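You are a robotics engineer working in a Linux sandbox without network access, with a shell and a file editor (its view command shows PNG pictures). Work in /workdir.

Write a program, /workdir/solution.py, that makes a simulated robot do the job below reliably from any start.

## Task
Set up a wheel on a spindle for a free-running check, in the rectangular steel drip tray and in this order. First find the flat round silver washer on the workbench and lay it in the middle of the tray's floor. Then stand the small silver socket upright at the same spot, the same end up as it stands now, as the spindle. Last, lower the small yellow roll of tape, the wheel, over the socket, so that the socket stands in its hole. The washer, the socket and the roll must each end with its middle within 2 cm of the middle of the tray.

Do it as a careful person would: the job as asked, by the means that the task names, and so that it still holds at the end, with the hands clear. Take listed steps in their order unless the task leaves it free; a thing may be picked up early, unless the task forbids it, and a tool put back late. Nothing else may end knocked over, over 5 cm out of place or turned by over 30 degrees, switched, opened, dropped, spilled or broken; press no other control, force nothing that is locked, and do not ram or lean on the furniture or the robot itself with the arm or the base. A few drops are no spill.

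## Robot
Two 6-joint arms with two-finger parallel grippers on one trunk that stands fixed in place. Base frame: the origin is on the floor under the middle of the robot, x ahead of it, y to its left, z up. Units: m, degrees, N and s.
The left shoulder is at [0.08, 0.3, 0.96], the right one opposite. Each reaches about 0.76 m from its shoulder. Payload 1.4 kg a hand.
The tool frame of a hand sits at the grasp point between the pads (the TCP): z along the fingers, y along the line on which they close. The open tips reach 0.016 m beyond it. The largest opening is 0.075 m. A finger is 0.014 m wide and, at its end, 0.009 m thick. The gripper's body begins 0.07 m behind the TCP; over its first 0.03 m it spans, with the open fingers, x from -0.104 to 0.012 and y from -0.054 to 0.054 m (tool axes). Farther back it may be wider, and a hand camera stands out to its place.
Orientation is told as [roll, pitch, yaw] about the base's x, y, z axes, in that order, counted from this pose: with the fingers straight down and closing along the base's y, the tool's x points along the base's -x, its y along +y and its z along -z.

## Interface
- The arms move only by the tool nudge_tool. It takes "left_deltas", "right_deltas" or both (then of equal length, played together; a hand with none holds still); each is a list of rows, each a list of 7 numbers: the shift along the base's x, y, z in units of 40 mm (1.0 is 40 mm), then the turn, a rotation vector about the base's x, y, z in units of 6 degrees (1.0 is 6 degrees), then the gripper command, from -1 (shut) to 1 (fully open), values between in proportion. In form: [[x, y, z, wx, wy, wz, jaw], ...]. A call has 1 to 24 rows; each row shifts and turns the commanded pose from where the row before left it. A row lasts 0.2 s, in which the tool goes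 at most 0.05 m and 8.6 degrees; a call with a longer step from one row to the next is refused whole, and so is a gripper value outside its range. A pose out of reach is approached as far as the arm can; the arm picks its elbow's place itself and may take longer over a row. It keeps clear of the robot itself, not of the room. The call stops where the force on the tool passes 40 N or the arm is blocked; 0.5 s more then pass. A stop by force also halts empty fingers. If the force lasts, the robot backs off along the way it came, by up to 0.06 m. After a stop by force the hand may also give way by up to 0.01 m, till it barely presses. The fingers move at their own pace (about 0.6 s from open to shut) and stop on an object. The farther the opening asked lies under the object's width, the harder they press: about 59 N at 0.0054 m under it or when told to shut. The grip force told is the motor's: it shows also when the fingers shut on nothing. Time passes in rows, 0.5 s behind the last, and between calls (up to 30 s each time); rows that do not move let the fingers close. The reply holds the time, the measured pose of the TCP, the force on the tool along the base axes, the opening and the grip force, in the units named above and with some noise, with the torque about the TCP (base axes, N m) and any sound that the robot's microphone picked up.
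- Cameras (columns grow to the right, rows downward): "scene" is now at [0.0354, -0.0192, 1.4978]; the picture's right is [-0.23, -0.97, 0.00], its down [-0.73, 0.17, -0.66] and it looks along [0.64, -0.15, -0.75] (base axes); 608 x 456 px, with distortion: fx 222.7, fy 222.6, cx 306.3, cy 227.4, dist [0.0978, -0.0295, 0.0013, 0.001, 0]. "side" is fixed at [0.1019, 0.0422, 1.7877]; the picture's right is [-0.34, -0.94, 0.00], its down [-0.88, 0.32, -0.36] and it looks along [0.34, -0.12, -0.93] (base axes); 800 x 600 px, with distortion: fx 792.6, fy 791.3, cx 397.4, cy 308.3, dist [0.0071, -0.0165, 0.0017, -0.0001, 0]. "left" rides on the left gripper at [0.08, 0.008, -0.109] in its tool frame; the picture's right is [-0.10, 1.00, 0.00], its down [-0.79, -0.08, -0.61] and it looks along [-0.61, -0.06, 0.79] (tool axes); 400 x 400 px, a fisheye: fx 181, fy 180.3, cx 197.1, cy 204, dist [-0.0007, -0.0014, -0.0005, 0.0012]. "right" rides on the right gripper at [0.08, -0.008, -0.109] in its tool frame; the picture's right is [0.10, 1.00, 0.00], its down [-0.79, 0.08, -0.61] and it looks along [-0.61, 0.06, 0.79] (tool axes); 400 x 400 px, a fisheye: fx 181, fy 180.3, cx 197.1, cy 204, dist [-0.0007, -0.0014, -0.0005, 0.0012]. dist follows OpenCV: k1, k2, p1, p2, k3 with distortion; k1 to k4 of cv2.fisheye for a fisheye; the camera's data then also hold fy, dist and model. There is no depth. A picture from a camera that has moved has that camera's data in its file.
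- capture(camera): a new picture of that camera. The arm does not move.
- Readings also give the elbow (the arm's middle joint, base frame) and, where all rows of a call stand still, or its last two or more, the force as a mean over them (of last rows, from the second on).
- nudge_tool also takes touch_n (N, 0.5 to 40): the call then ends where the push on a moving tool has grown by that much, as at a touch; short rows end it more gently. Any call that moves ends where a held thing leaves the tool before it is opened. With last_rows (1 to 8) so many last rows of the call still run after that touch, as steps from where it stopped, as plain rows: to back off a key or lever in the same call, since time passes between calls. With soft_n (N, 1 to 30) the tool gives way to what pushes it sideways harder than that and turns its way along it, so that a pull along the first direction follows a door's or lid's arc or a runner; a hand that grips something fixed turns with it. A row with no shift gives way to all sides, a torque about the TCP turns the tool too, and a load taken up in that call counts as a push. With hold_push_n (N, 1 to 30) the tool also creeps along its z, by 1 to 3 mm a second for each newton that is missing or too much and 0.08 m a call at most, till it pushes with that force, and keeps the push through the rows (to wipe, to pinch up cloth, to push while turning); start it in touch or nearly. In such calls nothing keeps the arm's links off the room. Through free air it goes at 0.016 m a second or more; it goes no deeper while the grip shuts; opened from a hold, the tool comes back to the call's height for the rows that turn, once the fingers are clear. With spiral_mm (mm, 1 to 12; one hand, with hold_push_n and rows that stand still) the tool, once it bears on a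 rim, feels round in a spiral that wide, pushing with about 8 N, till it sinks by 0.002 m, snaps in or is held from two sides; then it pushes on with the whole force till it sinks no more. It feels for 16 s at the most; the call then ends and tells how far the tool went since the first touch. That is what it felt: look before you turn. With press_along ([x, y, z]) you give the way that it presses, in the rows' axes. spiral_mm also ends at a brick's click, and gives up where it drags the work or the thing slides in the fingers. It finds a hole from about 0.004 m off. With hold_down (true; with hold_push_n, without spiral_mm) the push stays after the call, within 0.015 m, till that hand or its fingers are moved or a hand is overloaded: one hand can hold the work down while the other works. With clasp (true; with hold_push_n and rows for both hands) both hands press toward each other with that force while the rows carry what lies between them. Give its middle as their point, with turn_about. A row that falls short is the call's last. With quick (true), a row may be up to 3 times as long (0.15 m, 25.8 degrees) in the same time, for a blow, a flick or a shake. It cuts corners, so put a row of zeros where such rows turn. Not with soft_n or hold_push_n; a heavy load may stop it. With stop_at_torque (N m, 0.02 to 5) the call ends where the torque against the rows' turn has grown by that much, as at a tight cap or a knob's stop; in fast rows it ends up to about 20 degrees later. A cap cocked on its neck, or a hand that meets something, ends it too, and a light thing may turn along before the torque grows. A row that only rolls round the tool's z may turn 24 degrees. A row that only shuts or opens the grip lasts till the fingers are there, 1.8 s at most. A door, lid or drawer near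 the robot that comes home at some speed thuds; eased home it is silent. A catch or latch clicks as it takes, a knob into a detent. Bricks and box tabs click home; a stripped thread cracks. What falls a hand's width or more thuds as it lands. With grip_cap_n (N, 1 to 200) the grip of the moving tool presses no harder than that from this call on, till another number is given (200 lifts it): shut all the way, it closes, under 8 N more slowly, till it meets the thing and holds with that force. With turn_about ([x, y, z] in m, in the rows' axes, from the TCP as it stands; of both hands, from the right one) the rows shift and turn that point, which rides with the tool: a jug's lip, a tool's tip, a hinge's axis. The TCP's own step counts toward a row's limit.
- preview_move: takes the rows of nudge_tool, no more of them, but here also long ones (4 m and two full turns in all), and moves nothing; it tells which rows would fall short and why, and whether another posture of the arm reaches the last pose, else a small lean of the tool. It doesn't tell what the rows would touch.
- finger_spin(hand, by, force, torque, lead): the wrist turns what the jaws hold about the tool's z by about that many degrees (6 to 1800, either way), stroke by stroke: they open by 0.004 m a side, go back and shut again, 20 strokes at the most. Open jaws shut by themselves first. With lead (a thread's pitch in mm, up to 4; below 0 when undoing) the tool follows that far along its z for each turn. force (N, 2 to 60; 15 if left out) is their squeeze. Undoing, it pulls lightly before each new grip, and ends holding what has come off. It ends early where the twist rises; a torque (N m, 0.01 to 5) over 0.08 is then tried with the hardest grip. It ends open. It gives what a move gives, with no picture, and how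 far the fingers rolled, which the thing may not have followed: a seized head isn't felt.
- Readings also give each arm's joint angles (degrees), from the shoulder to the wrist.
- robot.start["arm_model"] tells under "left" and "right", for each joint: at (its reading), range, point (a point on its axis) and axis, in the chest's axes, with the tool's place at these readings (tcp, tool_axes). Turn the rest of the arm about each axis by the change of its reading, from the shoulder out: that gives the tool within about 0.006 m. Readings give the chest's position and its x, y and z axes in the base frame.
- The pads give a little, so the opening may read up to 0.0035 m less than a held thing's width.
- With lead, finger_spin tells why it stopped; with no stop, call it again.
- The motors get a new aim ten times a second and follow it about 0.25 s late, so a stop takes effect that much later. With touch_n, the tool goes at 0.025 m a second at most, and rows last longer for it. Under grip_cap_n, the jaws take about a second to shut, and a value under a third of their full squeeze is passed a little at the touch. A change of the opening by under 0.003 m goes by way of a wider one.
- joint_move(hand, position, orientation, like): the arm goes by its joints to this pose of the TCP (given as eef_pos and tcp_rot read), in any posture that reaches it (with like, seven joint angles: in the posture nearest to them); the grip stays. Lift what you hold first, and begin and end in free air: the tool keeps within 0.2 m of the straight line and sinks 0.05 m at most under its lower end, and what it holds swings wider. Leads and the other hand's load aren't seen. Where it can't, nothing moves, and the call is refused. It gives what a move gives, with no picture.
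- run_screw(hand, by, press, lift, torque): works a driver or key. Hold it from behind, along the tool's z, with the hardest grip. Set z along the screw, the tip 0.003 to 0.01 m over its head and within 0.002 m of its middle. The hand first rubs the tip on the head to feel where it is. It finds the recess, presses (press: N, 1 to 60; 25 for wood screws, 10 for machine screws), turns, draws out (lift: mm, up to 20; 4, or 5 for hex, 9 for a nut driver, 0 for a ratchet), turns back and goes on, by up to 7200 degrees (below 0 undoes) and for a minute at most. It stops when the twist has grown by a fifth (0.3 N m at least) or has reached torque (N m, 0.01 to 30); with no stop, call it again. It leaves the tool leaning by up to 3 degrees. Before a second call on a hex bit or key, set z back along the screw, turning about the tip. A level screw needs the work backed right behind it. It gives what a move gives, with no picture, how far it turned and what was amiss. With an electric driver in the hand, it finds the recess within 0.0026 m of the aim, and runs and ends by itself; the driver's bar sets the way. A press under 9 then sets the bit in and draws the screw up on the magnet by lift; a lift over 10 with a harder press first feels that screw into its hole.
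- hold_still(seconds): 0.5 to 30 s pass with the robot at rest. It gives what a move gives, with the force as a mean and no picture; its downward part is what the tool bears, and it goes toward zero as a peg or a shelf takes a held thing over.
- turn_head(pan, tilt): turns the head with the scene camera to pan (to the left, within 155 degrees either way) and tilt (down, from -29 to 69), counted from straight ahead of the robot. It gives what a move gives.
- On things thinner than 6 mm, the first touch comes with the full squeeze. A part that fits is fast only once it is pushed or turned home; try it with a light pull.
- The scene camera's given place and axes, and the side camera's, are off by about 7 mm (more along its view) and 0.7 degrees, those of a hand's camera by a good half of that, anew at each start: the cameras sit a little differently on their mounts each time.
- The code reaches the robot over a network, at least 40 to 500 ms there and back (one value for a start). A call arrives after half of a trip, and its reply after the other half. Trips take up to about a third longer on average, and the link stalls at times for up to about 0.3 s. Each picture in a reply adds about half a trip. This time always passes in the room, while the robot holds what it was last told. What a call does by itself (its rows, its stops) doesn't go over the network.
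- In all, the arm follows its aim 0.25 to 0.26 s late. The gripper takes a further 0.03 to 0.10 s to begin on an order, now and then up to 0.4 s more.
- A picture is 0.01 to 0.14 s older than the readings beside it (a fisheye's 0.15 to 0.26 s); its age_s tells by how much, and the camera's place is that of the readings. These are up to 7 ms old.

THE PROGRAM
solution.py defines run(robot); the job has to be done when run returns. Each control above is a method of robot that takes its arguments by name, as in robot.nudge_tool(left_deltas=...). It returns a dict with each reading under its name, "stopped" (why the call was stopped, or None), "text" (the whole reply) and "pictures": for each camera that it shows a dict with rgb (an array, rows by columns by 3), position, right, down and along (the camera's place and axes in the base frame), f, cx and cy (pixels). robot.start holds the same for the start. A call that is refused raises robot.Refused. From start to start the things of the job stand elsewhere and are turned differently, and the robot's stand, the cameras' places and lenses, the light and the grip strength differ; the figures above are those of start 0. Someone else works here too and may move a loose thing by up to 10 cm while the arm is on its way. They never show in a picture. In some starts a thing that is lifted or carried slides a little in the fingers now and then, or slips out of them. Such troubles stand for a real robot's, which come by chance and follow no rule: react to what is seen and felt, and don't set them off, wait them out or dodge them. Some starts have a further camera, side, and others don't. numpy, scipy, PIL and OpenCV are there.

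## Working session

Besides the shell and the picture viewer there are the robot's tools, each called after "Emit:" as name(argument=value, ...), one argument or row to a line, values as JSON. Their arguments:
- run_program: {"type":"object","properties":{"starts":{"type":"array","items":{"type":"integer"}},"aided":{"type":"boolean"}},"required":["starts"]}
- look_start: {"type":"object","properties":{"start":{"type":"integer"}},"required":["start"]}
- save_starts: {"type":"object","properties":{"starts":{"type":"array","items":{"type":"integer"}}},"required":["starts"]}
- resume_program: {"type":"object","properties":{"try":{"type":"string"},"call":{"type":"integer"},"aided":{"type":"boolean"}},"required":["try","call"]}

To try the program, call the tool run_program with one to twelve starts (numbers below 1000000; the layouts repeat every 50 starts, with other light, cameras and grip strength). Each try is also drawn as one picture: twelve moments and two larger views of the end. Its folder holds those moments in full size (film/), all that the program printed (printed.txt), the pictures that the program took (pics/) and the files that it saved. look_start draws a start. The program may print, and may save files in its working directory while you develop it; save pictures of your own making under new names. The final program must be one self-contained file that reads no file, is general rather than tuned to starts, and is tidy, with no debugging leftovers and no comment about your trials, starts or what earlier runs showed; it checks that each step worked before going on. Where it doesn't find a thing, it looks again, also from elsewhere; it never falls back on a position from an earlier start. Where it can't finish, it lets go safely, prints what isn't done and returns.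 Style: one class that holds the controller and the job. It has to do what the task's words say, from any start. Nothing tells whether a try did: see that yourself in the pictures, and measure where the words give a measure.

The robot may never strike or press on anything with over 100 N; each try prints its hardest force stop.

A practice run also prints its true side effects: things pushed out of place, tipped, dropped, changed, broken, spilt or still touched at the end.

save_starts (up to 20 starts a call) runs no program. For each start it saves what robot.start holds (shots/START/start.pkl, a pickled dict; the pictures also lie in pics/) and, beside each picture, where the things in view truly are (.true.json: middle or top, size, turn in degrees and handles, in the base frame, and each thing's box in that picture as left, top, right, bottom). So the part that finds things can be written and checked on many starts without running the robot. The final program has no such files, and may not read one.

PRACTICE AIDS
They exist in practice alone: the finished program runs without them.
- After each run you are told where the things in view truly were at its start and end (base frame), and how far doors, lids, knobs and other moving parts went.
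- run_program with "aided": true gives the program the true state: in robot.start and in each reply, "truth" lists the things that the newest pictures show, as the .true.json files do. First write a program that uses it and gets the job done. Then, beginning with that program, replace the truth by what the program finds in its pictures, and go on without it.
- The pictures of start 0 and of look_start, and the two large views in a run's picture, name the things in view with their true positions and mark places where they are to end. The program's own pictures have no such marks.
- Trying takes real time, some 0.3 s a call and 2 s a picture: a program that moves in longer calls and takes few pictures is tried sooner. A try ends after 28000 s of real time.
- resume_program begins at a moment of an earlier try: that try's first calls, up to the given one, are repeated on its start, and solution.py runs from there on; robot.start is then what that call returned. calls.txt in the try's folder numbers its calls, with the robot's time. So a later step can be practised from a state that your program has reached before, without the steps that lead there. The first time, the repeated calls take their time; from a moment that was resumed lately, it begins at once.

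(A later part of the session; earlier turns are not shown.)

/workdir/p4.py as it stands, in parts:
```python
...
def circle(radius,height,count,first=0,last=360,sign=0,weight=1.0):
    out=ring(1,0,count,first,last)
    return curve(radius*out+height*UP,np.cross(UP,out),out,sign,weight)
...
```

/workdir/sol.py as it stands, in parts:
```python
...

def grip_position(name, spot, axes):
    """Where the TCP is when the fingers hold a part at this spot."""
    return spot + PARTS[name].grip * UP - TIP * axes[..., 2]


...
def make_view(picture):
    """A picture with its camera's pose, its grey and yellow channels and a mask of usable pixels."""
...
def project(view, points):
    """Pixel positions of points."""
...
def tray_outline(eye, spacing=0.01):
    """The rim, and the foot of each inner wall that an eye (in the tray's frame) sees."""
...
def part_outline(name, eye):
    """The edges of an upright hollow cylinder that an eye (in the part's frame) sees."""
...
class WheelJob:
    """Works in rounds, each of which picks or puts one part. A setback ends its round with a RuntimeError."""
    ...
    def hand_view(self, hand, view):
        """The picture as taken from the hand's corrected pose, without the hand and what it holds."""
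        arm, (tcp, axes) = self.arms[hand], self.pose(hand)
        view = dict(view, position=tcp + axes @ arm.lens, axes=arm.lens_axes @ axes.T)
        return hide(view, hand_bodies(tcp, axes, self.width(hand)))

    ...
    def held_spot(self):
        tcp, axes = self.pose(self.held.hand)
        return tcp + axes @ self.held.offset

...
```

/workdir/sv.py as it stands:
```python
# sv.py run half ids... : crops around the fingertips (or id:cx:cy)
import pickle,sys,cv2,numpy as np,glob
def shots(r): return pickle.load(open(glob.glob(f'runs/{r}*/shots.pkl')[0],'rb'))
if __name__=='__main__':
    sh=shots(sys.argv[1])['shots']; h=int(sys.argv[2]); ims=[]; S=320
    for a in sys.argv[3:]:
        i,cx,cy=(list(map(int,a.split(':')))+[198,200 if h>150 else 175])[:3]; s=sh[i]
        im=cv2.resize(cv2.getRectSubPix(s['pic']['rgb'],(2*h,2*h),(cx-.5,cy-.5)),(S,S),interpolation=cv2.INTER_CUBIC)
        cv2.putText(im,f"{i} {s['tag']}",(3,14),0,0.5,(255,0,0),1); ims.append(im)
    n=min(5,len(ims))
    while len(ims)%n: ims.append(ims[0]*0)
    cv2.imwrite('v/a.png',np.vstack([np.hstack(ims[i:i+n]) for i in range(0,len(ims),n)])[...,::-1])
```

Emit:
run_program(
  starts=[1,2,3,4,5,6,7,8],
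  aided=true,
)

```text
start 1: the program ran to its end; ended at 275 s after 185 calls; force stops 0; side effects: none; picture: runs/009_start1/film.png
truly, at the start (base frame, m): washer middle [0.395, -0.43, 0.851], turned 107.0 degrees; drip tray top [0.49, -0.15, 0.854], turned -90.0 degrees; socket middle [0.484, 0.182, 0.864], turned 112.0 degrees; insulating tape middle [0.552, 0.095, 0.859], turned -126.0 degrees; sponge middle [0.69, 0.37, 0.866]; filter bowl middle [0.69, 0.225, 0.91], turned -90.0 degrees; nut middle [0.742, 0.49, 0.868], turned -50.0 degrees; filter bowl middle [0.8, 0.24, 0.91], turned -90.0 degrees; steel parts dish middle [0.75, 0.51, 0.871], turned -90.0 degrees; nut middle [0.742, 0.528, 0.868], turned -90.0 degrees; nut middle [0.762, 0.509, 0.868], turned -70.0 degrees; scouring pad middle [0.695, -0.405, 0.855]; dust cap middle [0.72, -0.68, 0.858], turned -90.0 degrees
truly, at the end (base frame, m): washer middle [0.491, -0.149, 0.855], turned 155.0 degrees; drip tray top [0.49, -0.15, 0.854], turned -90.0 degrees; socket middle [0.49, -0.151, 0.871], turned 96.0 degrees; insulating tape middle [0.492, -0.151, 0.863], turned -174.0 degrees
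truly, parts that move: tare key slides from 0 (shut) to 2 (open) mm: -0 at the start, -0 to -0 on the way, -0 at the end
Setback: the washer lies elsewhere, so the move is planned anew.
calls 185 time 274.7

start 2: the program ran to its end; ended at 133 s after 70 calls; force stops 0; side effects: none; picture: runs/009_start2/film.png
truly, at the start (base frame, m): washer middle [0.6, -0.287, 0.851], turned -121.0 degrees; drip tray top [0.501, -0.073, 0.854], turned 87.0 degrees; socket middle [0.574, 0.247, 0.864], turned 62.0 degrees; insulating tape middle [0.464, 0.253, 0.859], turned -93.0 degrees; drip tray middle [0.501, -0.073, 0.875], turned 87.0 degrees; filter bowl middle [0.69, 0.325, 0.91], turned -90.0 degrees; scouring pad middle [0.695, -0.305, 0.855]; sponge middle [0.69, 0.47, 0.866]; metal sleeve middle [0.69, -0.085, 0.905], turned -78.0 degrees; metal sleeve middle [0.75, -0.175, 0.905], turned -88.0 degrees; filter bowl middle [0.8, 0.34, 0.91], turned -90.0 degrees; filter housing middle [0.755, 0.115, 0.995], turned -86.0 degrees; dust cap middle [0.72, -0.58, 0.858], turned -90.0 degrees
truly, at the end (base frame, m): washer middle [0.6, -0.287, 0.851], turned -121.0 degrees; drip tray top [0.501, -0.073, 0.854], turned 87.0 degrees; socket middle [0.574, 0.247, 0.864], turned 62.0 degrees; insulating tape middle [0.464, 0.253, 0.859], turned -93.0 degrees
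truly, parts that move: sander trigger turns from 0 (shut) to 6 (open) degrees: -0 at the start, -0 to -0 on the way, -0 at the end
Setback: the washer is not where it was expected.
Setback: the washer is not where it was expected.
Setback: the washer is not where it was expected.
Setback: the washer is not to be seen.
Setback: the washer is not to be seen.
Setback: the washer is not to be seen.
Setback: the washer is not to be seen.
Setback: the washer is not to be seen.
Setback: the washer is not to be seen.
Setback: the washer is not to be seen.
Setback: the washer is not to be seen.
Setback: the washer is not to be seen.
Setback: the washer is not to be seen.
Setback: the washer is not to be seen.
Setback: the washer is not to be seen.
Setback: the washer is not to be seen.
Setback: the washer is not to be seen.
Setback: the washer is not to be seen.
Setback: the washer is not to be seen.
Setback: the washer is not to be seen.
Setback: the washer is not to be seen.
calls 70 time 68.5

start 3: the program ran to its end; ended at 191 s after 136 calls; force stops 0; side effects: none; picture: runs/009_start3/film.png
truly, at the start (base frame, m): washer middle [0.577, -0.336, 0.851], turned 159.0 degrees; drip tray top [0.523, -0.051, 0.854], turned 84.0 degrees; socket middle [0.503, 0.172, 0.864], turned 143.0 degrees; insulating tape middle [0.443, 0.251, 0.859], turned -90.0 degrees; filter bowl middle [0.74, 0.325, 0.91], turned -90.0 degrees; drip tray middle [0.523, -0.051, 0.875], turned 84.0 degrees; sponge middle [0.74, 0.47, 0.866]; dust cap middle [0.77, -0.58, 0.858], turned -90.0 degrees; filter housing middle [0.805, 0.115, 0.995], turned -86.0 degrees
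truly, at the end (base frame, m): washer middle [0.528, -0.049, 0.855], turned 171.0 degrees; drip tray top [0.523, -0.051, 0.854], turned 84.0 degrees; socket middle [0.531, -0.051, 0.871], turned 154.0 degrees; insulating tape middle [0.531, -0.051, 0.863], turned -98.0 degrees
truly, parts that move: sander trigger turns from 0 (shut) to 6 (open) degrees: -0 at the start, -0 to -0 on the way, -0 at the end
Setback: the socket did not come down on its place.
Setback: the tape did not come down on its place.
calls 136 time 190.9

start 4: the program ran to its end; ended at 173 s after 102 calls; force stops 0; side effects: none; picture: runs/009_start4/film.png
truly, at the start (base frame, m): washer middle [0.51, -0.314, 0.851], turned -176.0 degrees; drip tray top [0.506, -0.12, 0.854], turned 90.0 degrees; socket middle [0.599, 0.285, 0.864], turned 64.0 degrees; insulating tape middle [0.452, 0.258, 0.859], turned -27.0 degrees; drip tray middle [0.506, -0.12, 0.875], turned 90.0 degrees; filter bowl middle [0.69, 0.325, 0.91], turned -90.0 degrees; sponge middle [0.69, 0.47, 0.866]; scouring pad middle [0.695, -0.305, 0.855]; filter bowl middle [0.8, 0.34, 0.91], turned -90.0 degrees; filter housing middle [0.755, 0.115, 0.995], turned -86.0 degrees; metal sleeve middle [0.69, -0.085, 0.905], turned -78.0 degrees
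truly, at the end (base frame, m): washer middle [0.525, -0.297, 0.851], turned -178.0 degrees; drip tray top [0.506, -0.12, 0.854], turned 90.0 degrees; socket middle [0.599, 0.285, 0.864], turned 64.0 degrees; insulating tape middle [0.452, 0.258, 0.859], turned -27.0 degrees
truly, parts that move: sander trigger turns from 0 (shut) to 6 (open) degrees: -0 at the start, -0 to -0 on the way, -0 at the end; stop button slides from 0 (shut) to 4 (open) mm: -0 at the start, -0 to -0 on the way, -0 at the end
Setback: the washer is not in the fingers.
Setback: the washer is not in the fingers.
Setback: the washer lies elsewhere, so the move is planned anew.
Setback: the washer is not where it was expected.
Setback: the washer is not where it was expected.
Setback: the washer is not to be seen.
Setback: the washer is not to be seen.
Setback: the washer is not to be seen.
Setback: the washer is not to be seen.
Setback: the washer is not to be seen.
Setback: the washer is not to be seen.
Setback: the washer is not to be seen.
Setback: the washer is not to be seen.
Setback: the washer is not to be seen.
Setback: the washer is not to be seen.
Setback: the washer is not to be seen.
Setback: the washer is not to be seen.
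Setback: the washer is not to be seen.
Setback: the washer is not to be seen.
Setback: the washer is not to be seen.
Setback: the washer is not to be seen.
calls 102 time 112.9

start 5: the program ran to its end; ended at 82 s after 50 calls; force stops 0; side effects: none; picture: runs/009_start5/film.png
truly, at the start (base frame, m): washer middle [0.38, -0.388, 0.851], turned -68.0 degrees; drip tray top [0.469, -0.197, 0.854], turned 91.0 degrees; socket middle [0.525, 0.116, 0.864], turned 41.0 degrees; insulating tape middle [0.42, 0.202, 0.859], turned -89.0 degrees; filter bowl middle [0.69, 0.275, 0.91], turned -90.0 degrees; sponge middle [0.69, 0.42, 0.866]; filter bowl middle [0.8, 0.29, 0.91], turned -90.0 degrees; drip tray middle [0.469, -0.197, 0.875], turned 91.0 degrees; filter housing middle [0.755, 0.065, 0.995], turned -86.0 degrees; dust cap middle [0.72, -0.63, 0.858], turned -90.0 degrees; steel parts dish middle [0.75, 0.56, 0.871], turned -90.0 degrees
truly, at the end (base frame, m): washer middle [0.38, -0.388, 0.851], turned -68.0 degrees; drip tray top [0.469, -0.197, 0.854], turned 91.0 degrees; socket middle [0.525, 0.116, 0.864], turned 41.0 degrees; insulating tape middle [0.42, 0.202, 0.859], turned -89.0 degrees; drip tray middle [0.469, -0.197, 0.875], turned 91.0 degrees
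Setback: the washer is not to be seen.
Setback: the washer is not to be seen.
Setback: the washer is not to be seen.
Setback: the washer is not to be seen.
Setback: the washer is not to be seen.
Setback: the washer is not to be seen.
Setback: the washer is not to be seen.
Setback: the washer is not to be seen.
Setback: the washer is not to be seen.
Setback: the washer is not to be seen.
Setback: the washer is not to be seen.
Setback: the washer is not to be seen.
Setback: the washer is not to be seen.
Setback: the washer is not to be seen.
Setback: the washer is not to be seen.
Setback: the washer is not to be seen.
Setback: the washer is not to be seen.
Setback: the washer is not to be seen.
Setback: the washer is not to be seen.
Setback: the washer is not to be seen.
Setback: the washer is not to be seen.
Setback: the washer is not to be seen.
calls 50 time 8.9

start 6: the program ran to its end; ended at 174 s after 128 calls; force stops 0; side effects: none; picture: runs/009_start6/film.png
truly, at the start (base frame, m): washer middle [0.582, -0.318, 0.851], turned -159.0 degrees; drip tray top [0.528, -0.125, 0.854], turned 100.0 degrees; socket middle [0.616, 0.225, 0.864], turned -76.0 degrees; insulating tape middle [0.484, 0.185, 0.859], turned -117.0 degrees; drip tray middle [0.528, -0.125, 0.875], turned 100.0 degrees; filter bowl middle [0.74, 0.275, 0.91], turned -90.0 degrees; sponge middle [0.74, 0.42, 0.866]; scouring pad middle [0.745, -0.355, 0.855]
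truly, at the end (base frame, m): washer middle [0.667, -0.274, 0.851], turned 143.0 degrees; drip tray top [0.521, -0.118, 0.854], turned 100.0 degrees; socket middle [0.616, 0.225, 0.864], turned -76.0 degrees; insulating tape middle [0.484, 0.185, 0.859], turned -117.0 degrees
truly, parts that move: sander trigger turns from 0 (shut) to 6 (open) degrees: -0 at the start, -0 to -0 on the way, -0 at the end
Setback: the washer is not in the fingers.
Setback: the washer lies elsewhere, so the move is planned anew.
Setback: the washer is not in the fingers.
Setback: the washer lies elsewhere, so the move is planned anew.
Setback: the washer lies elsewhere, so the move is planned anew.
Setback: the washer lies elsewhere, so the move is planned anew.
Setback: the washer lies elsewhere, so the move is planned anew.
Setback: the washer lies elsewhere, so the move is planned anew.
Setback: there is no way to move the washer.
Setback: there is no way to move the washer.
Setback: there is no way to move the washer.
Setback: there is no way to move the washer.
Setback: there is no way to move the washer.
Setback: there is no way to move the washer.
Setback: there is no way to move the washer.
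Setback: there is no way to move the washer.
Setback: there is no way to move the washer.
Setback: there is no way to move the washer.
Setback: there is no way to move the washer.
Setback: there is no way to move the washer.
Setback: there is no way to move the washer.
calls 128 time 174.1

start 7: the program ran to its end; ended at 179 s after 110 calls; force stops 0; side effects: none; picture: runs/009_start7/film.png
truly, at the start (base frame, m): washer middle [0.377, -0.21, 0.851], turned 59.0 degrees; drip tray top [0.516, 0.028, 0.854], turned -90.0 degrees; socket middle [0.609, 0.345, 0.864], turned -9.0 degrees; insulating tape middle [0.498, 0.245, 0.859], turned -8.0 degrees; drip tray middle [0.516, 0.028, 0.875], turned -90.0 degrees; scouring pad middle [0.695, -0.255, 0.855]; filter bowl middle [0.69, 0.375, 0.91], turned -90.0 degrees; sponge middle [0.69, 0.52, 0.866]; filter housing middle [0.755, 0.165, 0.995], turned -86.0 degrees; metal sleeve middle [0.75, -0.125, 0.905], turned -88.0 degrees; metal sleeve middle [0.69, -0.035, 0.905], turned -78.0 degrees; dust cap middle [0.72, -0.53, 0.858], turned -90.0 degrees; filter bowl middle [0.8, 0.39, 0.91], turned -90.0 degrees
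truly, at the end (base frame, m): washer middle [0.522, 0.026, 0.855], turned 59.0 degrees; drip tray top [0.516, 0.028, 0.854], turned -90.0 degrees; socket middle [0.525, 0.025, 0.871], turned -22.0 degrees; insulating tape middle [0.527, 0.026, 0.863], turned 3.0 degrees
truly, parts that move: tare key slides from 0 (shut) to 2 (open) mm: -0 at the start, -0 to -0 on the way, -0 at the end
calls 110 time 179.1

start 8: the program ran to its end; ended at 390 s after 335 calls; force stops 0; side effects: none; picture: runs/009_start8/film.png
truly, at the start (base frame, m): washer middle [0.565, -0.204, 0.851], turned -72.0 degrees; drip tray top [0.594, 0.043, 0.854], turned -97.0 degrees; socket middle [0.748, 0.291, 0.864], turned -19.0 degrees; insulating tape middle [0.554, 0.27, 0.859], turned -22.0 degrees; drip tray middle [0.594, 0.043, 0.875], turned -97.0 degrees
truly, at the end (base frame, m): washer middle [0.565, -0.204, 0.851], turned -72.0 degrees; drip tray top [0.594, 0.043, 0.854], turned -97.0 degrees; socket middle [0.748, 0.291, 0.864], turned -19.0 degrees; insulating tape middle [0.554, 0.27, 0.859], turned -22.0 degrees
truly, parts that move: sander trigger turns from 0 (shut) to 6 (open) degrees: -0 at the start, -0 to -0 on the way, -0 at the end
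Setback: the washer lies elsewhere, so the move is planned anew.
Setback: the washer is not in the fingers.
Setback: the washer lies elsewhere, so the move is planned anew.
Setback: the washer lies elsewhere, so the move is planned anew.
Setback: the washer lies elsewhere, so the move is planned anew.
Setback: the washer is not in the fingers.
Setback: the washer lies elsewhere, so the move is planned anew.
Setback: the washer lies elsewhere, so the move is planned anew.
Setback: the washer is not where it was expected.
Setback: the washer is not in the fingers.
Setback: the washer lies elsewhere, so the move is planned anew.
Setback: the fingers did not come down around the washer.
Setback: the washer lies elsewhere, so the move is planned anew.
Setback: the washer is not in the fingers.
Setback: the washer lies elsewhere, so the move is planned anew.
Setback: the washer lies elsewhere, so the move is planned anew.
Setback: the washer is not where it was expected.
Setback: the washer is not in the fingers.
Setback: the washer lies elsewhere, so the move is planned anew.
Setback: the fingers did not come down around the washer.
Setback: the washer lies elsewhere, so the move is planned anew.
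calls 335 time 390.3
```

```bash
cd /workdir && for s in 2 4 5; do echo == $s; grep -v "not to be seen" runs/009_start$s/log.txt | awk '!/survey tray/ || c++<3' | head -44 | cut -c1-150; done
```

```text
== 2
[  6   9.7] survey tray [512.6 -74.2 850.0] 87.1
[  6   9.7]     washer [ 619.0 -290.0  850.0] err [ 7.0 -2.0  0.2] tilt 0
[  6   9.7]     socket [ 586.0  253.0  850.0] err [ 1.0  7.1  0.0] tilt 0
[  6   9.7]     tape [ 475.0  256.0  850.0] err [ 0.0  4.3  0.5] tilt 0
[  6   9.7] route washer right lean 36 head 1 7 tray
[  8  19.2] look#1 right tcp [499.7 -98.9 968.0] bias [10.9 -8.8 -4.5] twist [ 1.8  3.1 -1.6] w 74.8 lens 0.67 tray 0.80 0.85
[  8  19.2] route washer right lean 32 head 1 7 tray
[ 11  24.1] look#2 right tcp [ 610.2 -284.4  936.9] bias [ 7.5 -2.8 -4.0] twist [ 1.6  3.0 -1.4] w 37.8 lens 0.67 tray 0.82 0.38
[ 11  24.1]     washer r0.04 sc 0.70 sup 0.59 shown 1.00  [ 615.4 -292.2  850.0] err [ 3.4 -4.2  0.2] tilt 0
[ 13  26.8] look#3 right tcp [ 612.3 -292.8  877.4] bias [ 7.5 -2.8 -4.0] twist [ 1.6  3.0 -1.4] w 37.8 lens 0.67 tray 0.85 0.27
[ 13  26.8]     washer r0.012 sc 0.48 sup 0.50 shown 1.00  [ 617.8 -291.8  850.0] err [ 5.7 -3.8  0.2] tilt 0
[ 16  31.8]   sink pressed 6.6 at [-1.1 -0.7  6.6] F [-6.0, 0.1, 5.6] short [ 1.0  3.6  3.0]
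[ 16  31.8]   touch: bias z by -6.6
[ 17  31.8] look#4 right tcp [ 611.6 -292.6  864.6] bias [  7.5  -2.8 -10.6] twist [ 1.6  3.0 -1.4] w 37.7 lens 0.67 
[ 17  31.8]     washer r0.012 sc 0.47 sup 0.42 shown 1.00 NONE [ 603.3 -294.2  850.0] err [-8.8 -6.2  0.2] tilt 0
[ 17  31.8]     washer r0.13 sc 0.44 sup 0.40 shown 1.00 NONE [ 603.2 -294.3  850.0] err [-8.8 -6.3  0.2] tilt 0
Setback: the washer is not where it was expected.
[ 22  40.3] survey tray [512.6 -74.2 850.0] 87.1
[ 22  40.3]     washer [ 514.0 -404.0  850.0] err [ -98.1 -115.9    0.2] tilt 0
[ 22  40.3]     socket [ 586.0  253.0  850.0] err [ 1.0  7.1  0.0] tilt 0
[ 22  40.3]     tape [ 475.0  256.0  850.0] err [-0.0  4.3  0.5] tilt 0
[ 22  40.3] route washer right lean 24 head -13 17 tray
[ 26  49.6] look#6 right tcp [ 512.6 -399.0  945.2] bias [ 9.6  0.5 -5.4] twist [ 1.1  2.9 -1.0] w 38.1 lens 0.69 tray 0.90 0.31
[ 26  49.6]     washer r0.04 sc 0.15 sup 0.16 shown 1.00 NONE [ 484.9 -377.6  850.0] err [-127.2  -89.6    0.2] tilt 0
[ 26  49.6]     washer r0.13 sc 0.21 sup 0.28 shown 1.00 NONE [ 572.8 -498.8  850.0] err [ -39.3 -210.8    0.2] tilt 0
Setback: the washer is not where it was expected.
[ 29  54.4] survey tray [512.6 -74.3 850.0] 87.1
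[ 29  54.4]     washer [ 547.0 -437.0  850.0] err [ -65.1 -148.9    0.2] tilt 0
[ 29  54.4]     socket [ 586.0  253.0  850.0] err [ 1.0  7.1  0.0] tilt 0
[ 29  54.4]     tape [ 475.0  256.0  850.0] err [ 0.0  4.3  0.5] tilt 0
[ 29  54.4] route washer right lean 24 head -16 17 tray
[ 33  63.5] look#8 right tcp [ 542.7 -435.6  941.7] bias [ 9.6  0.5 -5.4] twist [ 1.1  2.9 -1.0] w 38.1 lens 0.74 tray 0.87 0.10
[ 33  63.5]     washer r0.04 sc 0.07 sup 0.13 shown 1.00 NONE [ 565.5 -473.3  850.0] err [ -46.5 -185.3    0.3] tilt 0
[ 33  63.5]     washer r0.13 sc 0.17 sup 0.28 shown 1.00 NONE [ 655.4 -369.8  850.0] err [ 43.3 -81.8   0.2] tilt 0
Setback: the washer is not where it was expected.
[ 36  68.5]     washer None 
[ 36  68.5]     socket [ 586.0  253.0  850.0] err [ 1.0  7.0  0.0] tilt 0
[ 36  68.5]     tape [ 475.0  256.0  850.0] err [ 0.0  4.2  0.5] tilt 0
[ 38  68.5]     washer None 
[ 38  68.5]     socket [ 586.0  253.0  850.0] err [ 0.9  7.0  0.0] tilt 0
[ 38  68.5]     tape [ 475.0  256.0  850.0] err [-0.1  4.3  0.5] tilt 0
[ 40  68.5]     washer None 
[ 40  68.5]     socket [ 586.0  253.0  850.0] err [ 1.0  7.0  0.0] tilt 0
[ 40  68.5]     tape [ 475.0  256.0  850.0] err [ 0.0  4.2  0.5] tilt 0
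== 4
[  6   9.7] survey tray [ 519.6 -116.6  850.0] 89.4
[  6   9.7]     washer [ 526.0 -311.0  850.0] err [ 4.5 -0.3  0.2] tilt 0
[  6   9.7]     socket [ 616.0  289.0  850.0] err [-0.9  1.6  0.0] tilt 0
[  6   9.7]     tape [ 466.0  262.0  850.0] err [-3.6  0.1  0.5] tilt 0
[  6   9.7] route washer right lean 28 head 19 12 tray
[  9  20.2] look#1 right tcp [ 502.1 -116.7  973.7] bias [ 9.2  8.7  7.8] twist [-1.0 -4.7  4.9] w 74.8 lens 0.68 tray 0.89 0.85
[  9  20.2] route washer right lean 28 head 19 12 tray
[ 12  25.0] look#2 right tcp [ 521.0 -313.0  950.9] bias [ 9.2  8.7  7.8] twist [-1.0 -4.7  4.9] w 37.8 lens 0.74 tray 0.68 0.83
[ 12  25.0]     washer r0.04 sc 0.46 sup 0.69 shown 1.00  [ 521.4 -301.0  850.0] err [-0.1  9.6  0.3] tilt 0
[ 14  28.1] look#3 right tcp [ 515.6 -301.8  881.7] bias [ 9.2  8.7  7.8] twist [-1.0 -4.7  4.9] w 37.8 lens 0.78 tray 0.43 0.58
[ 14  28.1]     washer r0.012 sc 0.50 sup 0.63 shown 1.00  [ 521.3 -302.2  850.0] err [-0.2  8.4  0.3] tilt 0
[ 18  34.7]   sink pressed 5.7 at [-1.9 -0.1  3.1] F [0.3, -0.1, 7.5] short [-1.9  2.9  2.8]
[ 18  34.7]   touch: bias z by -3.1
[ 19  34.7] look#4 right tcp [ 515.1 -303.8  864.9] bias [ 9.2  8.7  4.7] twist [-1.0 -4.7  4.9] w 37.8 lens 0.78 
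[ 19  34.7]     washer r0.012 sc 0.55 sup 0.51 shown 1.00  [ 517.2 -305.2  850.0] err [-4.3  5.4  0.2] tilt 0
[ 26  45.1]   sink pressed 5.7 at [-0.1  0.1  0.1] F [-1.2, -0.5, 6.8] short [ 1.9 -1.8  1.3  2.8  2.9]
[ 26  45.1]   touch: bias z by -0.1
[ 27  45.1] look#5 right tcp [ 512.8 -306.6  864.9] bias [ 9.2  8.7  4.6] twist [-1.0 -4.7  4.9] w 37.8 lens 0.78 
[ 27  45.1]     washer r0.012 sc 0.47 sup 0.50 shown 1.00  [ 516.0 -305.6  849.9] err [-5.5  5.0  0.2] tilt 0
[ 28  46.8]   shut: w 0.0 F 38.4
[ 30  48.6] look#6 right tcp [ 514.1 -304.3  934.6] bias [ 9.2  8.7  4.6] twist [-1.0 -4.7  4.9] w 0.0 lens 0.78 tray 0.67 0.93
Setback: the washer is not in the fingers.
[ 31  50.9] route washer right lean 32 head 20 12 tray
[ 34  53.3] look#7 right tcp [ 513.8 -305.5  938.5] bias [ 9.2  8.7  4.6] twist [-1.0 -4.7  4.9] w 38.0 lens 0.78 tray 0.68 0.87
[ 34  53.3]     washer r0.04 sc 0.53 sup 0.73 shown 1.00  [ 528.1 -300.3  850.0] err [-3.5  6.5  0.2] tilt 0
[ 36  55.8] look#8 right tcp [ 523.2 -303.4  881.5] bias [ 9.2  8.7  4.6] twist [-1.0 -4.7  4.9] w 38.0 lens 0.78 
[ 36  55.8]     washer r0.012 sc 0.53 sup 0.47 shown 1.00  [ 524.5 -302.7  850.0] err [-7.1  4.1  0.2] tilt 0
[ 44  67.4]   sink pressed 5.8 at [ 1.1  0.3 -1.0] F [1.4, -1.8, 8.5] short [ 1.1  0.1  0.1  1.2  2.9  2.9]
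[ 44  67.4]   touch: bias z by 1.0
[ 45  67.4] look#9 right tcp [ 520.8 -304.1  864.5] bias [ 9.2  8.7  5.6] twist [-1.0 -4.7  4.9] w 38.0 lens 0.78 
[ 45  67.4]     washer r0.012 sc 0.52 sup 0.54 shown 1.00  [ 524.0 -301.9  849.9] err [-7.5  4.9  0.2] tilt 0
[ 46  69.1]   shut: w 0.1 F 38.4
[ 48  70.9] look#10 right tcp [ 518.5 -301.2  936.2] bias [ 9.2  8.7  5.6] twist [-1.0 -4.7  4.9] w 0.1 lens 0.78 tray 0.65 0.90
Setback: the washer is not in the fingers.
[ 49  72.9] route washer right lean 32 head 20 12 tray
[ 51  73.9] look#11 right tcp [ 518.5 -301.3  936.7] bias [ 9.2  8.7  5.6] twist [-1.0 -4.7  4.9] w 37.7 lens 0.78 tray 0.67 0.89
[ 51  73.9]     washer r0.04 sc 0.46 sup 0.71 shown 1.00  [ 533.3 -286.9  850.0] err [-3.4  6.9  0.2] tilt 0
Setback: the washer lies elsewhere, so the move is planned anew.
[ 51  73.9] route washer right lean 40 head 72 2 tray
[ 54  79.4] look#12 right tcp [ 532.1 -296.8  935.9] bias [ 9.2  8.7  5.6] twist [-1.0 -4.7  4.9] w 37.7 lens 0.78 tray 0.23 0.87
[ 54  79.4]     washer r0.04 sc 0.54 sup 0.60 shown 1.00  [ 531.9 -280.1  850.0] err [-4.8 13.7  0.2] tilt 0
[ 56  82.0] look#13 right tcp [ 531.0 -288.0  881.7] bias [ 9.2  8.7  5.6] twist [-1.0 -4.7  4.9] w 37.7 lens 0.78 
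[ 56  82.0]     washer r0.012 sc 0.46 sup 0.54 shown 1.00  [ 534.5 -283.4  850.0] err [-2.2 10.4  0.2] tilt 0
[ 60  88.0]   sink pressed 5.3 at [ 0.5  0.5  3.7] F [1.4, -0.8, 5.1] short [-0.3  2.3  3.0]
== 5
[  6   8.9] survey tray [ 476.3 -196.9  850.0] 90.9
[  6   8.9]     washer None 
[  6   8.9]     socket [ 532.0  118.0  850.0] err [-0.6  2.0  0.0] tilt 0
[  6   8.9]     tape [ 427.0  205.0  850.0] err [-0.7  2.9  0.5] tilt 0
[  8   8.9] survey tray [ 476.4 -196.9  850.0] 90.9
[  8   8.9]     washer None 
[  8   8.9]     socket [ 532.0  118.0  850.0] err [-0.7  1.9  0.0] tilt 0
[  8   8.9]     tape [ 427.0  205.0  850.0] err [-0.8  2.8  0.5] tilt 0
[ 10   8.9] survey tray [ 476.4 -196.8  850.0] 90.9
[ 10   8.9]     washer None 
[ 10   8.9]     socket [ 532.0  118.0  850.0] err [-0.7  1.9  0.0] tilt 0
[ 10   8.9]     tape [ 427.0  205.0  850.0] err [-0.8  2.8  0.5] tilt 0
[ 12   8.9]     washer None 
[ 12   8.9]     socket [ 532.0  118.0  850.0] err [-0.7  2.0  0.0] tilt 0
[ 12   8.9]     tape [ 427.0  205.0  850.0] err [-0.8  2.9  0.5] tilt 0
[ 14   8.9]     washer None 
[ 14   8.9]     socket [ 532.0  118.0  850.0] err [-0.7  1.9  0.0] tilt 0
[ 14   8.9]     tape [ 427.0  205.0  850.0] err [-0.8  2.8  0.5] tilt 0
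[ 16   8.9]     washer None 
[ 16   8.9]     socket [ 532.0  118.0  850.0] err [-0.7  1.9  0.0] tilt 0
[ 16   8.9]     tape [ 427.0  205.0  850.0] err [-0.8  2.8  0.5] tilt 0
[ 18   8.9]     washer None 
[ 18   8.9]     socket [ 532.0  118.0  850.0] err [-0.7  1.9  0.0] tilt 0
[ 18   8.9]     tape [ 427.0  205.0  850.0] err [-0.8  2.8  0.5] tilt 0
[ 20   8.9]     washer None 
[ 20   8.9]     socket [ 532.0  118.0  850.0] err [-0.7  1.9  0.0] tilt 0
[ 20   8.9]     tape [ 427.0  205.0  850.0] err [-0.8  2.8  0.5] tilt 0
[ 22   8.9]     washer None 
[ 22   8.9]     socket [ 532.0  118.0  850.0] err [-0.6  1.9  0.0] tilt 0
[ 22   8.9]     tape [ 427.0  205.0  850.0] err [-0.7  2.8  0.5] tilt 0
[ 24   8.9]     washer None 
[ 24   8.9]     socket [ 532.0  118.0  850.0] err [-0.7  1.9  0.0] tilt 0
[ 24   8.9]     tape [ 427.0  205.0  850.0] err [-0.8  2.8  0.5] tilt 0
[ 26   8.9]     washer None 
[ 26   8.9]     socket [ 532.0  118.0  850.0] err [-0.7  2.0  0.0] tilt 0
[ 26   8.9]     tape [ 427.0  205.0  850.0] err [-0.8  2.8  0.5] tilt 0
[ 28   8.9]     washer None 
[ 28   8.9]     socket [ 532.0  118.0  850.0] err [-0.7  1.9  0.0] tilt 0
[ 28   8.9]     tape [ 427.0  205.0  850.0] err [-0.8  2.8  0.5] tilt 0
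[ 30   8.9]     washer None 
[ 30   8.9]     socket [ 532.0  118.0  850.0] err [-0.7  1.9  0.0] tilt 0
[ 30   8.9]     tape [ 427.0  205.0  850.0] err [-0.8  2.8  0.5] tilt 0
[ 32   8.9]     washer None 
[ 32   8.9]     socket [ 532.0  118.0  850.0] err [-0.7  1.9  0.0] tilt 0
```

```bash
cd /workdir && for s in 6 8; do echo == $s; cat runs/009_start$s/log.txt | head -48 | cut -c1-150; done
```

```text
== 6
[  6   9.3] survey tray [ 532.5 -122.0  850.0] 100.0
[  6   9.3]     washer [ 589.0 -317.0  850.0] err [ 2.6 -1.9  0.2] tilt 0
[  6   9.3]     socket [ 625.0  229.0  850.0] err [ 4.3  1.1  0.0] tilt 0
[  6   9.3]     tape [ 490.0  190.0  850.0] err [ 1.3  2.0  0.5] tilt 0
[  6   9.3] route washer right lean 32 head 18 21 tray
[  8  18.5] look#1 right tcp [ 509.3 -132.5  977.6] bias [ 2.1  3.0  2.4] twist [-0.0 -1.3  2.2] w 75.0 lens 0.78 tray 0.88 0.94
[  8  18.5] route washer right lean 32 head 18 21 tray
[ 11  22.9] look#2 right tcp [ 585.5 -321.1  939.7] bias [-0.1  0.7  3.4] twist [-0.5 -1.1  2.0] w 37.7 lens 0.78 tray 0.78 0.64
[ 11  22.9]     washer r0.04 sc 0.48 sup 0.73 shown 1.00  [ 584.3 -315.9  850.0] err [-2.1 -0.8  0.3] tilt 0
[ 13  25.2] look#3 right tcp [ 580.5 -318.1  881.5] bias [-0.1  0.7  3.4] twist [-0.5 -1.1  2.0] w 37.7 lens 0.78 tray 0.61 0.49
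[ 13  25.2]     washer r0.012 sc 0.42 sup 0.66 shown 1.00  [ 587.1 -314.7  850.0] err [ 0.6  0.4  0.3] tilt 0
[ 18  32.4]   sink pressed 5.5 at [-1.3  1.0  4.0] F [1.6, -0.3, 5.0] short [ 0.2  2.1  3.4]
[ 18  32.4]   touch: bias z by -4.0
[ 19  32.4] look#4 right tcp [ 580.9 -315.3  864.5] bias [-0.1  0.7 -0.6] twist [-0.5 -1.1  2.0] w 37.7 lens 0.78 
[ 19  32.4]     washer r0.012 sc 0.51 sup 0.55 shown 1.00  [ 579.6 -317.3  850.0] err [-6.8 -2.3  0.2] tilt 0
[ 28  44.2]   sink pressed 7.1 at [ 0.0 -0.2 -0.4] F [-5.7, 1.0, 3.9] short [ 4.0 -2.0  1.4  1.7  2.6  2.8]
[ 28  44.2]   touch: bias z by 0.4
[ 29  44.2] look#5 right tcp [ 574.8 -319.1  864.6] bias [-0.1  0.7 -0.1] twist [-0.5 -1.1  2.0] w 37.7 lens 0.78 
[ 29  44.2]     washer r0.012 sc 0.45 sup 0.69 shown 1.00  [ 579.3 -319.4  850.0] err [-7.1 -4.4  0.3] tilt 0
[ 30  45.6]   shut: w 0.0 F 44.1
[ 32  47.3] look#6 right tcp [ 577.9 -318.6  938.9] bias [-0.8  1.3  3.1] twist [-0.8 -1.1  2.0] w 0.0 lens 0.78 tray 0.75 0.65
Setback: the washer is not in the fingers.
[ 33  49.3] route washer right lean 28 head 18 21 tray
[ 36  51.5] look#7 right tcp [ 579.8 -321.7  948.4] bias [ 0.7 -1.0  4.1] twist [-0.6 -1.0  2.0] w 38.3 lens 0.78 tray 0.83 0.64
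[ 36  51.5]     washer r0.04 sc 0.09 sup 0.17 shown 1.00 NONE [ 614.1 -305.4  850.0] err [-19.3 -12.3   0.2] tilt 0
[ 36  51.5]     washer r0.13 sc 0.52 sup 0.79 shown 1.00  [ 633.5 -293.2  850.0] err [ 0.1 -0.1  0.3] tilt 0
Setback: the washer lies elsewhere, so the move is planned anew.
[ 36  51.5] route washer right lean 40 head 31 11 tray
[ 39  55.5] look#8 right tcp [ 630.0 -297.5  938.1] bias [ 1.1 -1.4  3.8] twist [-0.5 -0.9  1.9] w 38.3 lens 0.78 tray 0.74 0.60
[ 39  55.5]     washer r0.04 sc 0.58 sup 0.79 shown 1.00  [ 633.6 -293.8  850.0] err [ 0.1 -0.7  0.3] tilt 0
[ 41  57.8] look#9 right tcp [ 631.0 -297.3  879.6] bias [ 1.1 -1.4  3.8] twist [-0.5 -0.9  1.9] w 38.3 lens 0.78 
[ 41  57.8]     washer r0.012 sc 0.62 sup 0.67 shown 1.00  [ 636.5 -294.9  850.1] err [ 3.1 -1.9  0.3] tilt 0
[ 44  61.9]   sink pressed 5.3 at [-0.3  1.7  3.4] F [-5.6, 1.0, 5.8] short [-3.8  3.1  2.2]
[ 44  61.9]   touch: bias z by -3.5
[ 45  61.9] look#10 right tcp [ 630.9 -296.3  863.7] bias [ 1.1 -1.4  0.3] twist [-0.5 -0.9  1.9] w 37.7 lens 0.78 
[ 45  61.9]     washer r0.012 sc 0.56 sup 0.60 shown 1.00  [ 626.6 -302.2  849.9] err [-6.8 -9.1  0.1] tilt 0
[ 55  75.0]   sink pressed 7.2 at [ 1.0  1.1  0.8] F [-1.7, -0.7, 3.6] short [ 2.2  0.9  0.2  1.7  2.9  2.6]
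[ 55  75.0]   touch: bias z by -0.7
[ 56  75.0] look#11 right tcp [ 622.3 -304.2  863.7] bias [ 1.1 -1.4 -0.4] twist [-0.5 -0.9  1.9] w 38.3 lens 0.78 
[ 56  75.0]     washer r0.012 sc 0.49 sup 0.63 shown 1.00  [ 625.2 -300.9  849.9] err [-8.2 -7.8  0.1] tilt 0
[ 57  76.5]   shut: w 0.0 F 44.0
[ 59  78.2] look#12 right tcp [ 623.5 -302.4  936.7] bias [ 1.9  2.2  2.8] twist [-0.2 -1.0  1.8] w 0.0 lens 0.78 tray 0.74 0.61
Setback: the washer is not in the fingers.
[ 60  79.9] route washer right lean 40 head 30 11 tray
[ 62  80.8] look#13 right tcp [ 624.3 -301.9  937.5] bias [ 2.4  1.9  2.5] twist [-0.2 -1.1  1.8] w 37.9 lens 0.78 tray 0.73 0.61
[ 62  80.8]     washer r0.04 sc 0.08 sup 0.16 shown 1.00 NONE [ 652.1 -288.3  850.0] err [-19.3 -17.2   0.2] tilt 0
[ 62  80.8]     washer r0.13 sc 0.49 sup 0.80 shown 1.00  [ 672.6 -270.3  850.0] err [ 1.2  0.8  0.3] tilt 0
Setback: the washer lies elsewhere, so the move is planned anew.
== 8
[  6   9.2] survey tray [ 588.3   56.1  850.0] 82.3
[  6   9.2]     washer [ 559.0 -191.0  850.0] err [ 2.7 -0.5  0.2] tilt 0
[  6   9.2]     socket [ 748.0  307.0  850.0] err [ 2.7  4.8  0.0] tilt 0
[  6   9.2]     tape [ 553.0  289.0  850.0] err [ 1.9  5.4  0.5] tilt 0
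[  6   9.2] route washer right lean 48 head 12 14 tray
[  9  20.3] look#1 right tcp [452.9 -22.4 964.2] bias [-5.6  8.2 -2.6] twist [ 0.2  1.6 -0.3] w 75.2 lens 0.72 tray 0.88 0.70
[  9  20.3] route washer right lean 48 head 12 14 tray
[ 12  24.7] look#2 right tcp [ 553.8 -192.5  938.1] bias [-5.6  8.2 -2.6] twist [ 0.2  1.6 -0.3] w 38.0 lens 0.74 tray 0.52 1.00
[ 12  24.7]     washer r0.04 sc 0.60 sup 0.79 shown 1.00  [ 564.6 -192.7  850.0] err [ 8.2 -2.2  0.3] tilt 0
[ 14  26.8] look#3 right tcp [ 556.9 -193.5  877.8] bias [-5.6  8.2 -2.6] twist [ 0.2  1.6 -0.3] w 38.0 lens 0.79 
[ 14  26.8]     washer r0.012 sc 0.51 sup 0.58 shown 1.00  [ 570.6 -190.9  850.0] err [14.3 -0.4  0.3] tilt 0
[ 20  34.2]   sink pressed 5.8 at [ 1.5  0.4  5.8] F [0.1, 0.2, 3.3] short [ 2.1  1.9  2.8  3.0]
[ 20  34.2]   touch: bias z by -5.9
[ 21  34.2] look#4 right tcp [ 565.2 -192.0  862.8] bias [-5.6  8.2 -8.5] twist [ 0.2  1.6 -0.3] w 38.1 lens 0.79 
[ 21  34.2]     washer r0.012 sc 0.51 sup 0.53 shown 1.00  [ 547.1 -198.4  849.8] err [-9.3 -7.9  0.0] tilt 0
Setback: the washer lies elsewhere, so the move is planned anew.
[ 22  36.0] route washer right lean 48 head 12 14 tray
[ 25  38.5] look#5 right tcp [ 540.2 -200.3  937.2] bias [-5.6  8.2 -8.5] twist [ 0.2  1.6 -0.3] w 38.1 lens 0.79 tray 0.55 1.00
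[ 25  38.5]     washer r0.04 sc 0.46 sup 0.81 shown 1.00  [ 557.0 -196.8  850.0] err [ 0.7 -6.3  0.2] tilt 0
[ 27  40.6] look#6 right tcp [ 550.8 -198.3  879.7] bias [-5.6  8.2 -8.5] twist [ 0.2  1.6 -0.3] w 38.1 lens 0.79 
[ 27  40.6]     washer r0.012 sc 0.56 sup 0.55 shown 1.00  [ 552.5 -197.2  850.0] err [-3.9 -6.6  0.2] tilt 0
[ 34  49.0]   sink pressed 5.6 at [ 1.0 -0.7 -0.1] F [-2.1, -0.4, 4.9] short [ 2.1 -1.4  0.7  2.9  2.7]
[ 34  49.0]   touch: bias z by 0.1
[ 35  49.0] look#7 right tcp [ 546.6 -199.3  862.8] bias [-5.6  8.2 -8.4] twist [ 0.2  1.6 -0.3] w 38.1 lens 0.79 
[ 35  49.0]     washer r0.012 sc 0.45 sup 0.54 shown 0.95  [ 542.5 -196.5  850.0] err [-13.9  -6.0   0.2] tilt 0
[ 42  57.4]   sink pressed 6.8 at [ 1.2  0.3 -0.2] F [-4.4, -2.1, 5.9] short [-3.8  1.5  2.8  2.5]
[ 42  57.4]   touch: bias z by 0.2
[ 43  57.4] look#8 right tcp [ 536.8 -197.7  862.8] bias [-5.6  8.2 -8.2] twist [ 0.2  1.6 -0.3] w 38.1 lens 0.79 
[ 43  57.4]     washer r0.012 sc 0.44 sup 0.56 shown 0.98  [ 539.7 -201.1  850.0] err [-16.7 -10.6   0.3] tilt 0
[ 50  65.8]   sink pressed 5.5 at [ 0.0  0.7  0.0] F [-6.1, -1.2, 6.1] short [ 0.4 -1.2  0.9  2.7  2.8]
[ 50  65.8]   touch: bias z by -0.1
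[ 51  65.8] look#9 right tcp [ 532.8 -201.9  862.8] bias [-5.6  8.2 -8.3] twist [ 0.2  1.6 -0.3] w 38.1 lens 0.79 
[ 51  65.8]     washer r0.012 sc 0.44 sup 0.61 shown 1.00  [ 540.7 -201.6  850.0] err [-15.7 -11.1   0.3] tilt 0
[ 52  67.1]   shut: w 0.0 F 44.6
[ 54  68.7] look#10 right tcp [ 534.6 -202.5  934.4] bias [-5.6  8.2 -8.3] twist [ 0.2  1.6 -0.3] w 0.0 lens 0.79 tray 0.50 1.00
Setback: the washer is not in the fingers.
[ 55  70.2] route washer right lean 48 head 12 14 tray
[ 57  71.7] look#11 right tcp [ 533.8 -202.1  934.4] bias [-5.6  8.2 -8.3] twist [ 0.2  1.6 -0.3] w 38.3 lens 0.79 tray 0.54 1.00
[ 57  71.7]     washer r0.04 sc 0.62 sup 0.78 shown 1.00  [ 556.7 -196.0  850.0] err [ 0.4 -5.5  0.2] tilt 0
Setback: the washer lies elsewhere, so the move is planned anew.
[ 57  71.7] route washer right lean 48 head 12 14 tray
[ 60  75.0] look#12 right tcp [ 550.1 -198.0  936.0] bias [-5.6  8.2 -8.3] twist [ 0.2  1.6 -0.3] w 38.3 lens 0.79 tray 0.54 0.98
[ 60  75.0]     washer r0.04 sc 0.65 sup 0.75 shown 1.00  [ 555.5 -194.6  849.9] err [-0.8 -4.1  0.2] tilt 0
[ 62  77.0] look#13 right tcp [ 549.8 -197.9  879.9] bias [-5.6  8.2 -8.3] twist [ 0.2  1.6 -0.3] w 38.3 lens 0.79 
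[ 62  77.0]     washer r0.012 sc 0.57 sup 0.55 shown 1.00  [ 552.1 -194.2  850.0] err [-4.2 -3.7  0.3] tilt 0
[ 68  84.2]   sink pressed 7.6 at [ 0.8  0.4 -0.0] F [-5.5, -0.4, 2.7] short [ 2.0 -2.0  2.0  2.8  2.8]
[ 68  84.2]   touch: bias z by 0.0
[ 69  84.2] look#14 right tcp [ 546.1 -195.2  862.8] bias [-5.6  8.2 -8.3] twist [ 0.2  1.6 -0.3] w 38.3 lens 0.79 
```

```bash
cd /workdir && cat > ov.py <<'E'
# ov.py run scale ids... : full pictures with the believed tray / parts drawn in
import sys,cv2,numpy as np
from sv import shots
import sol as S
def job_of(s,key='after'):
    j=S.WheelJob.__new__(S.WheelJob); st=s.get(key) or s['before']
    j.__dict__.update(S.__dict__.get('copy',__import__('copy')).deepcopy(st)); j.readings=s['st']; return j
def dots(im,uv,k,col):
    for p in uv: cv2.circle(im,tuple(np.round(((p+.5)*k-.5)*8).astype(int).clip(-1e5,1e5).astype(int).tolist()),8,col,-1,cv2.LINE_AA,3)
def drawn(s,k,key='after'):
    j=job_of(s,key); v=S.make_view(s['pic'])
    im=cv2.resize(s['pic']['rgb'],None,fx=k,fy=k,interpolation=cv2.INTER_CUBIC)
    if s['cam'] in j.arms:
        v=j.hand_view(s['cam'],v); t=j.tray
        if t is not None:
            o=S.tray_outline((v['position']-t.centre)@t.rotation); P=o['points']@t.rotation.T+t.centre
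            dots(im,S.project(v,P[o['weight']==1]),k,(255,0,0)); dots(im,S.project(v,P[o['weight']<1]),k,(0,90,255))
        for n,p in j.spots.items():
            if j.held and j.held.name==n: p=j.held_spot()
            if p is not None: dots(im,S.project(v,S.part_outline(n,v['position']-p)['points'][::3]+p),k,(0,255,0))
    return im
if __name__=='__main__':
    k=float(sys.argv[1]); ims=[]
    for a in sys.argv[2:]:
        if '_' in a: r=a; sh=shots(r)['shots']; continue
        im=drawn(sh[int(a)],k); cv2.putText(im,f"{r} {a} {sh[int(a)]['tag']}",(3,14),0,0.5,(255,255,0),1); ims.append(im)
    n=min(len(ims),int(1650/ims[0].shape[1]))
    while len(ims)%n: ims.append(ims[0]*0)
    cv2.imwrite('v/a.png',np.vstack([np.hstack(ims[i:i+n]) for i in range(0,len(ims),n)])[...,::-1])
E
python3 ov.py 1.35 009_start4 1 2 3 009_start8 1 2 3
```

```text
(no output)
```

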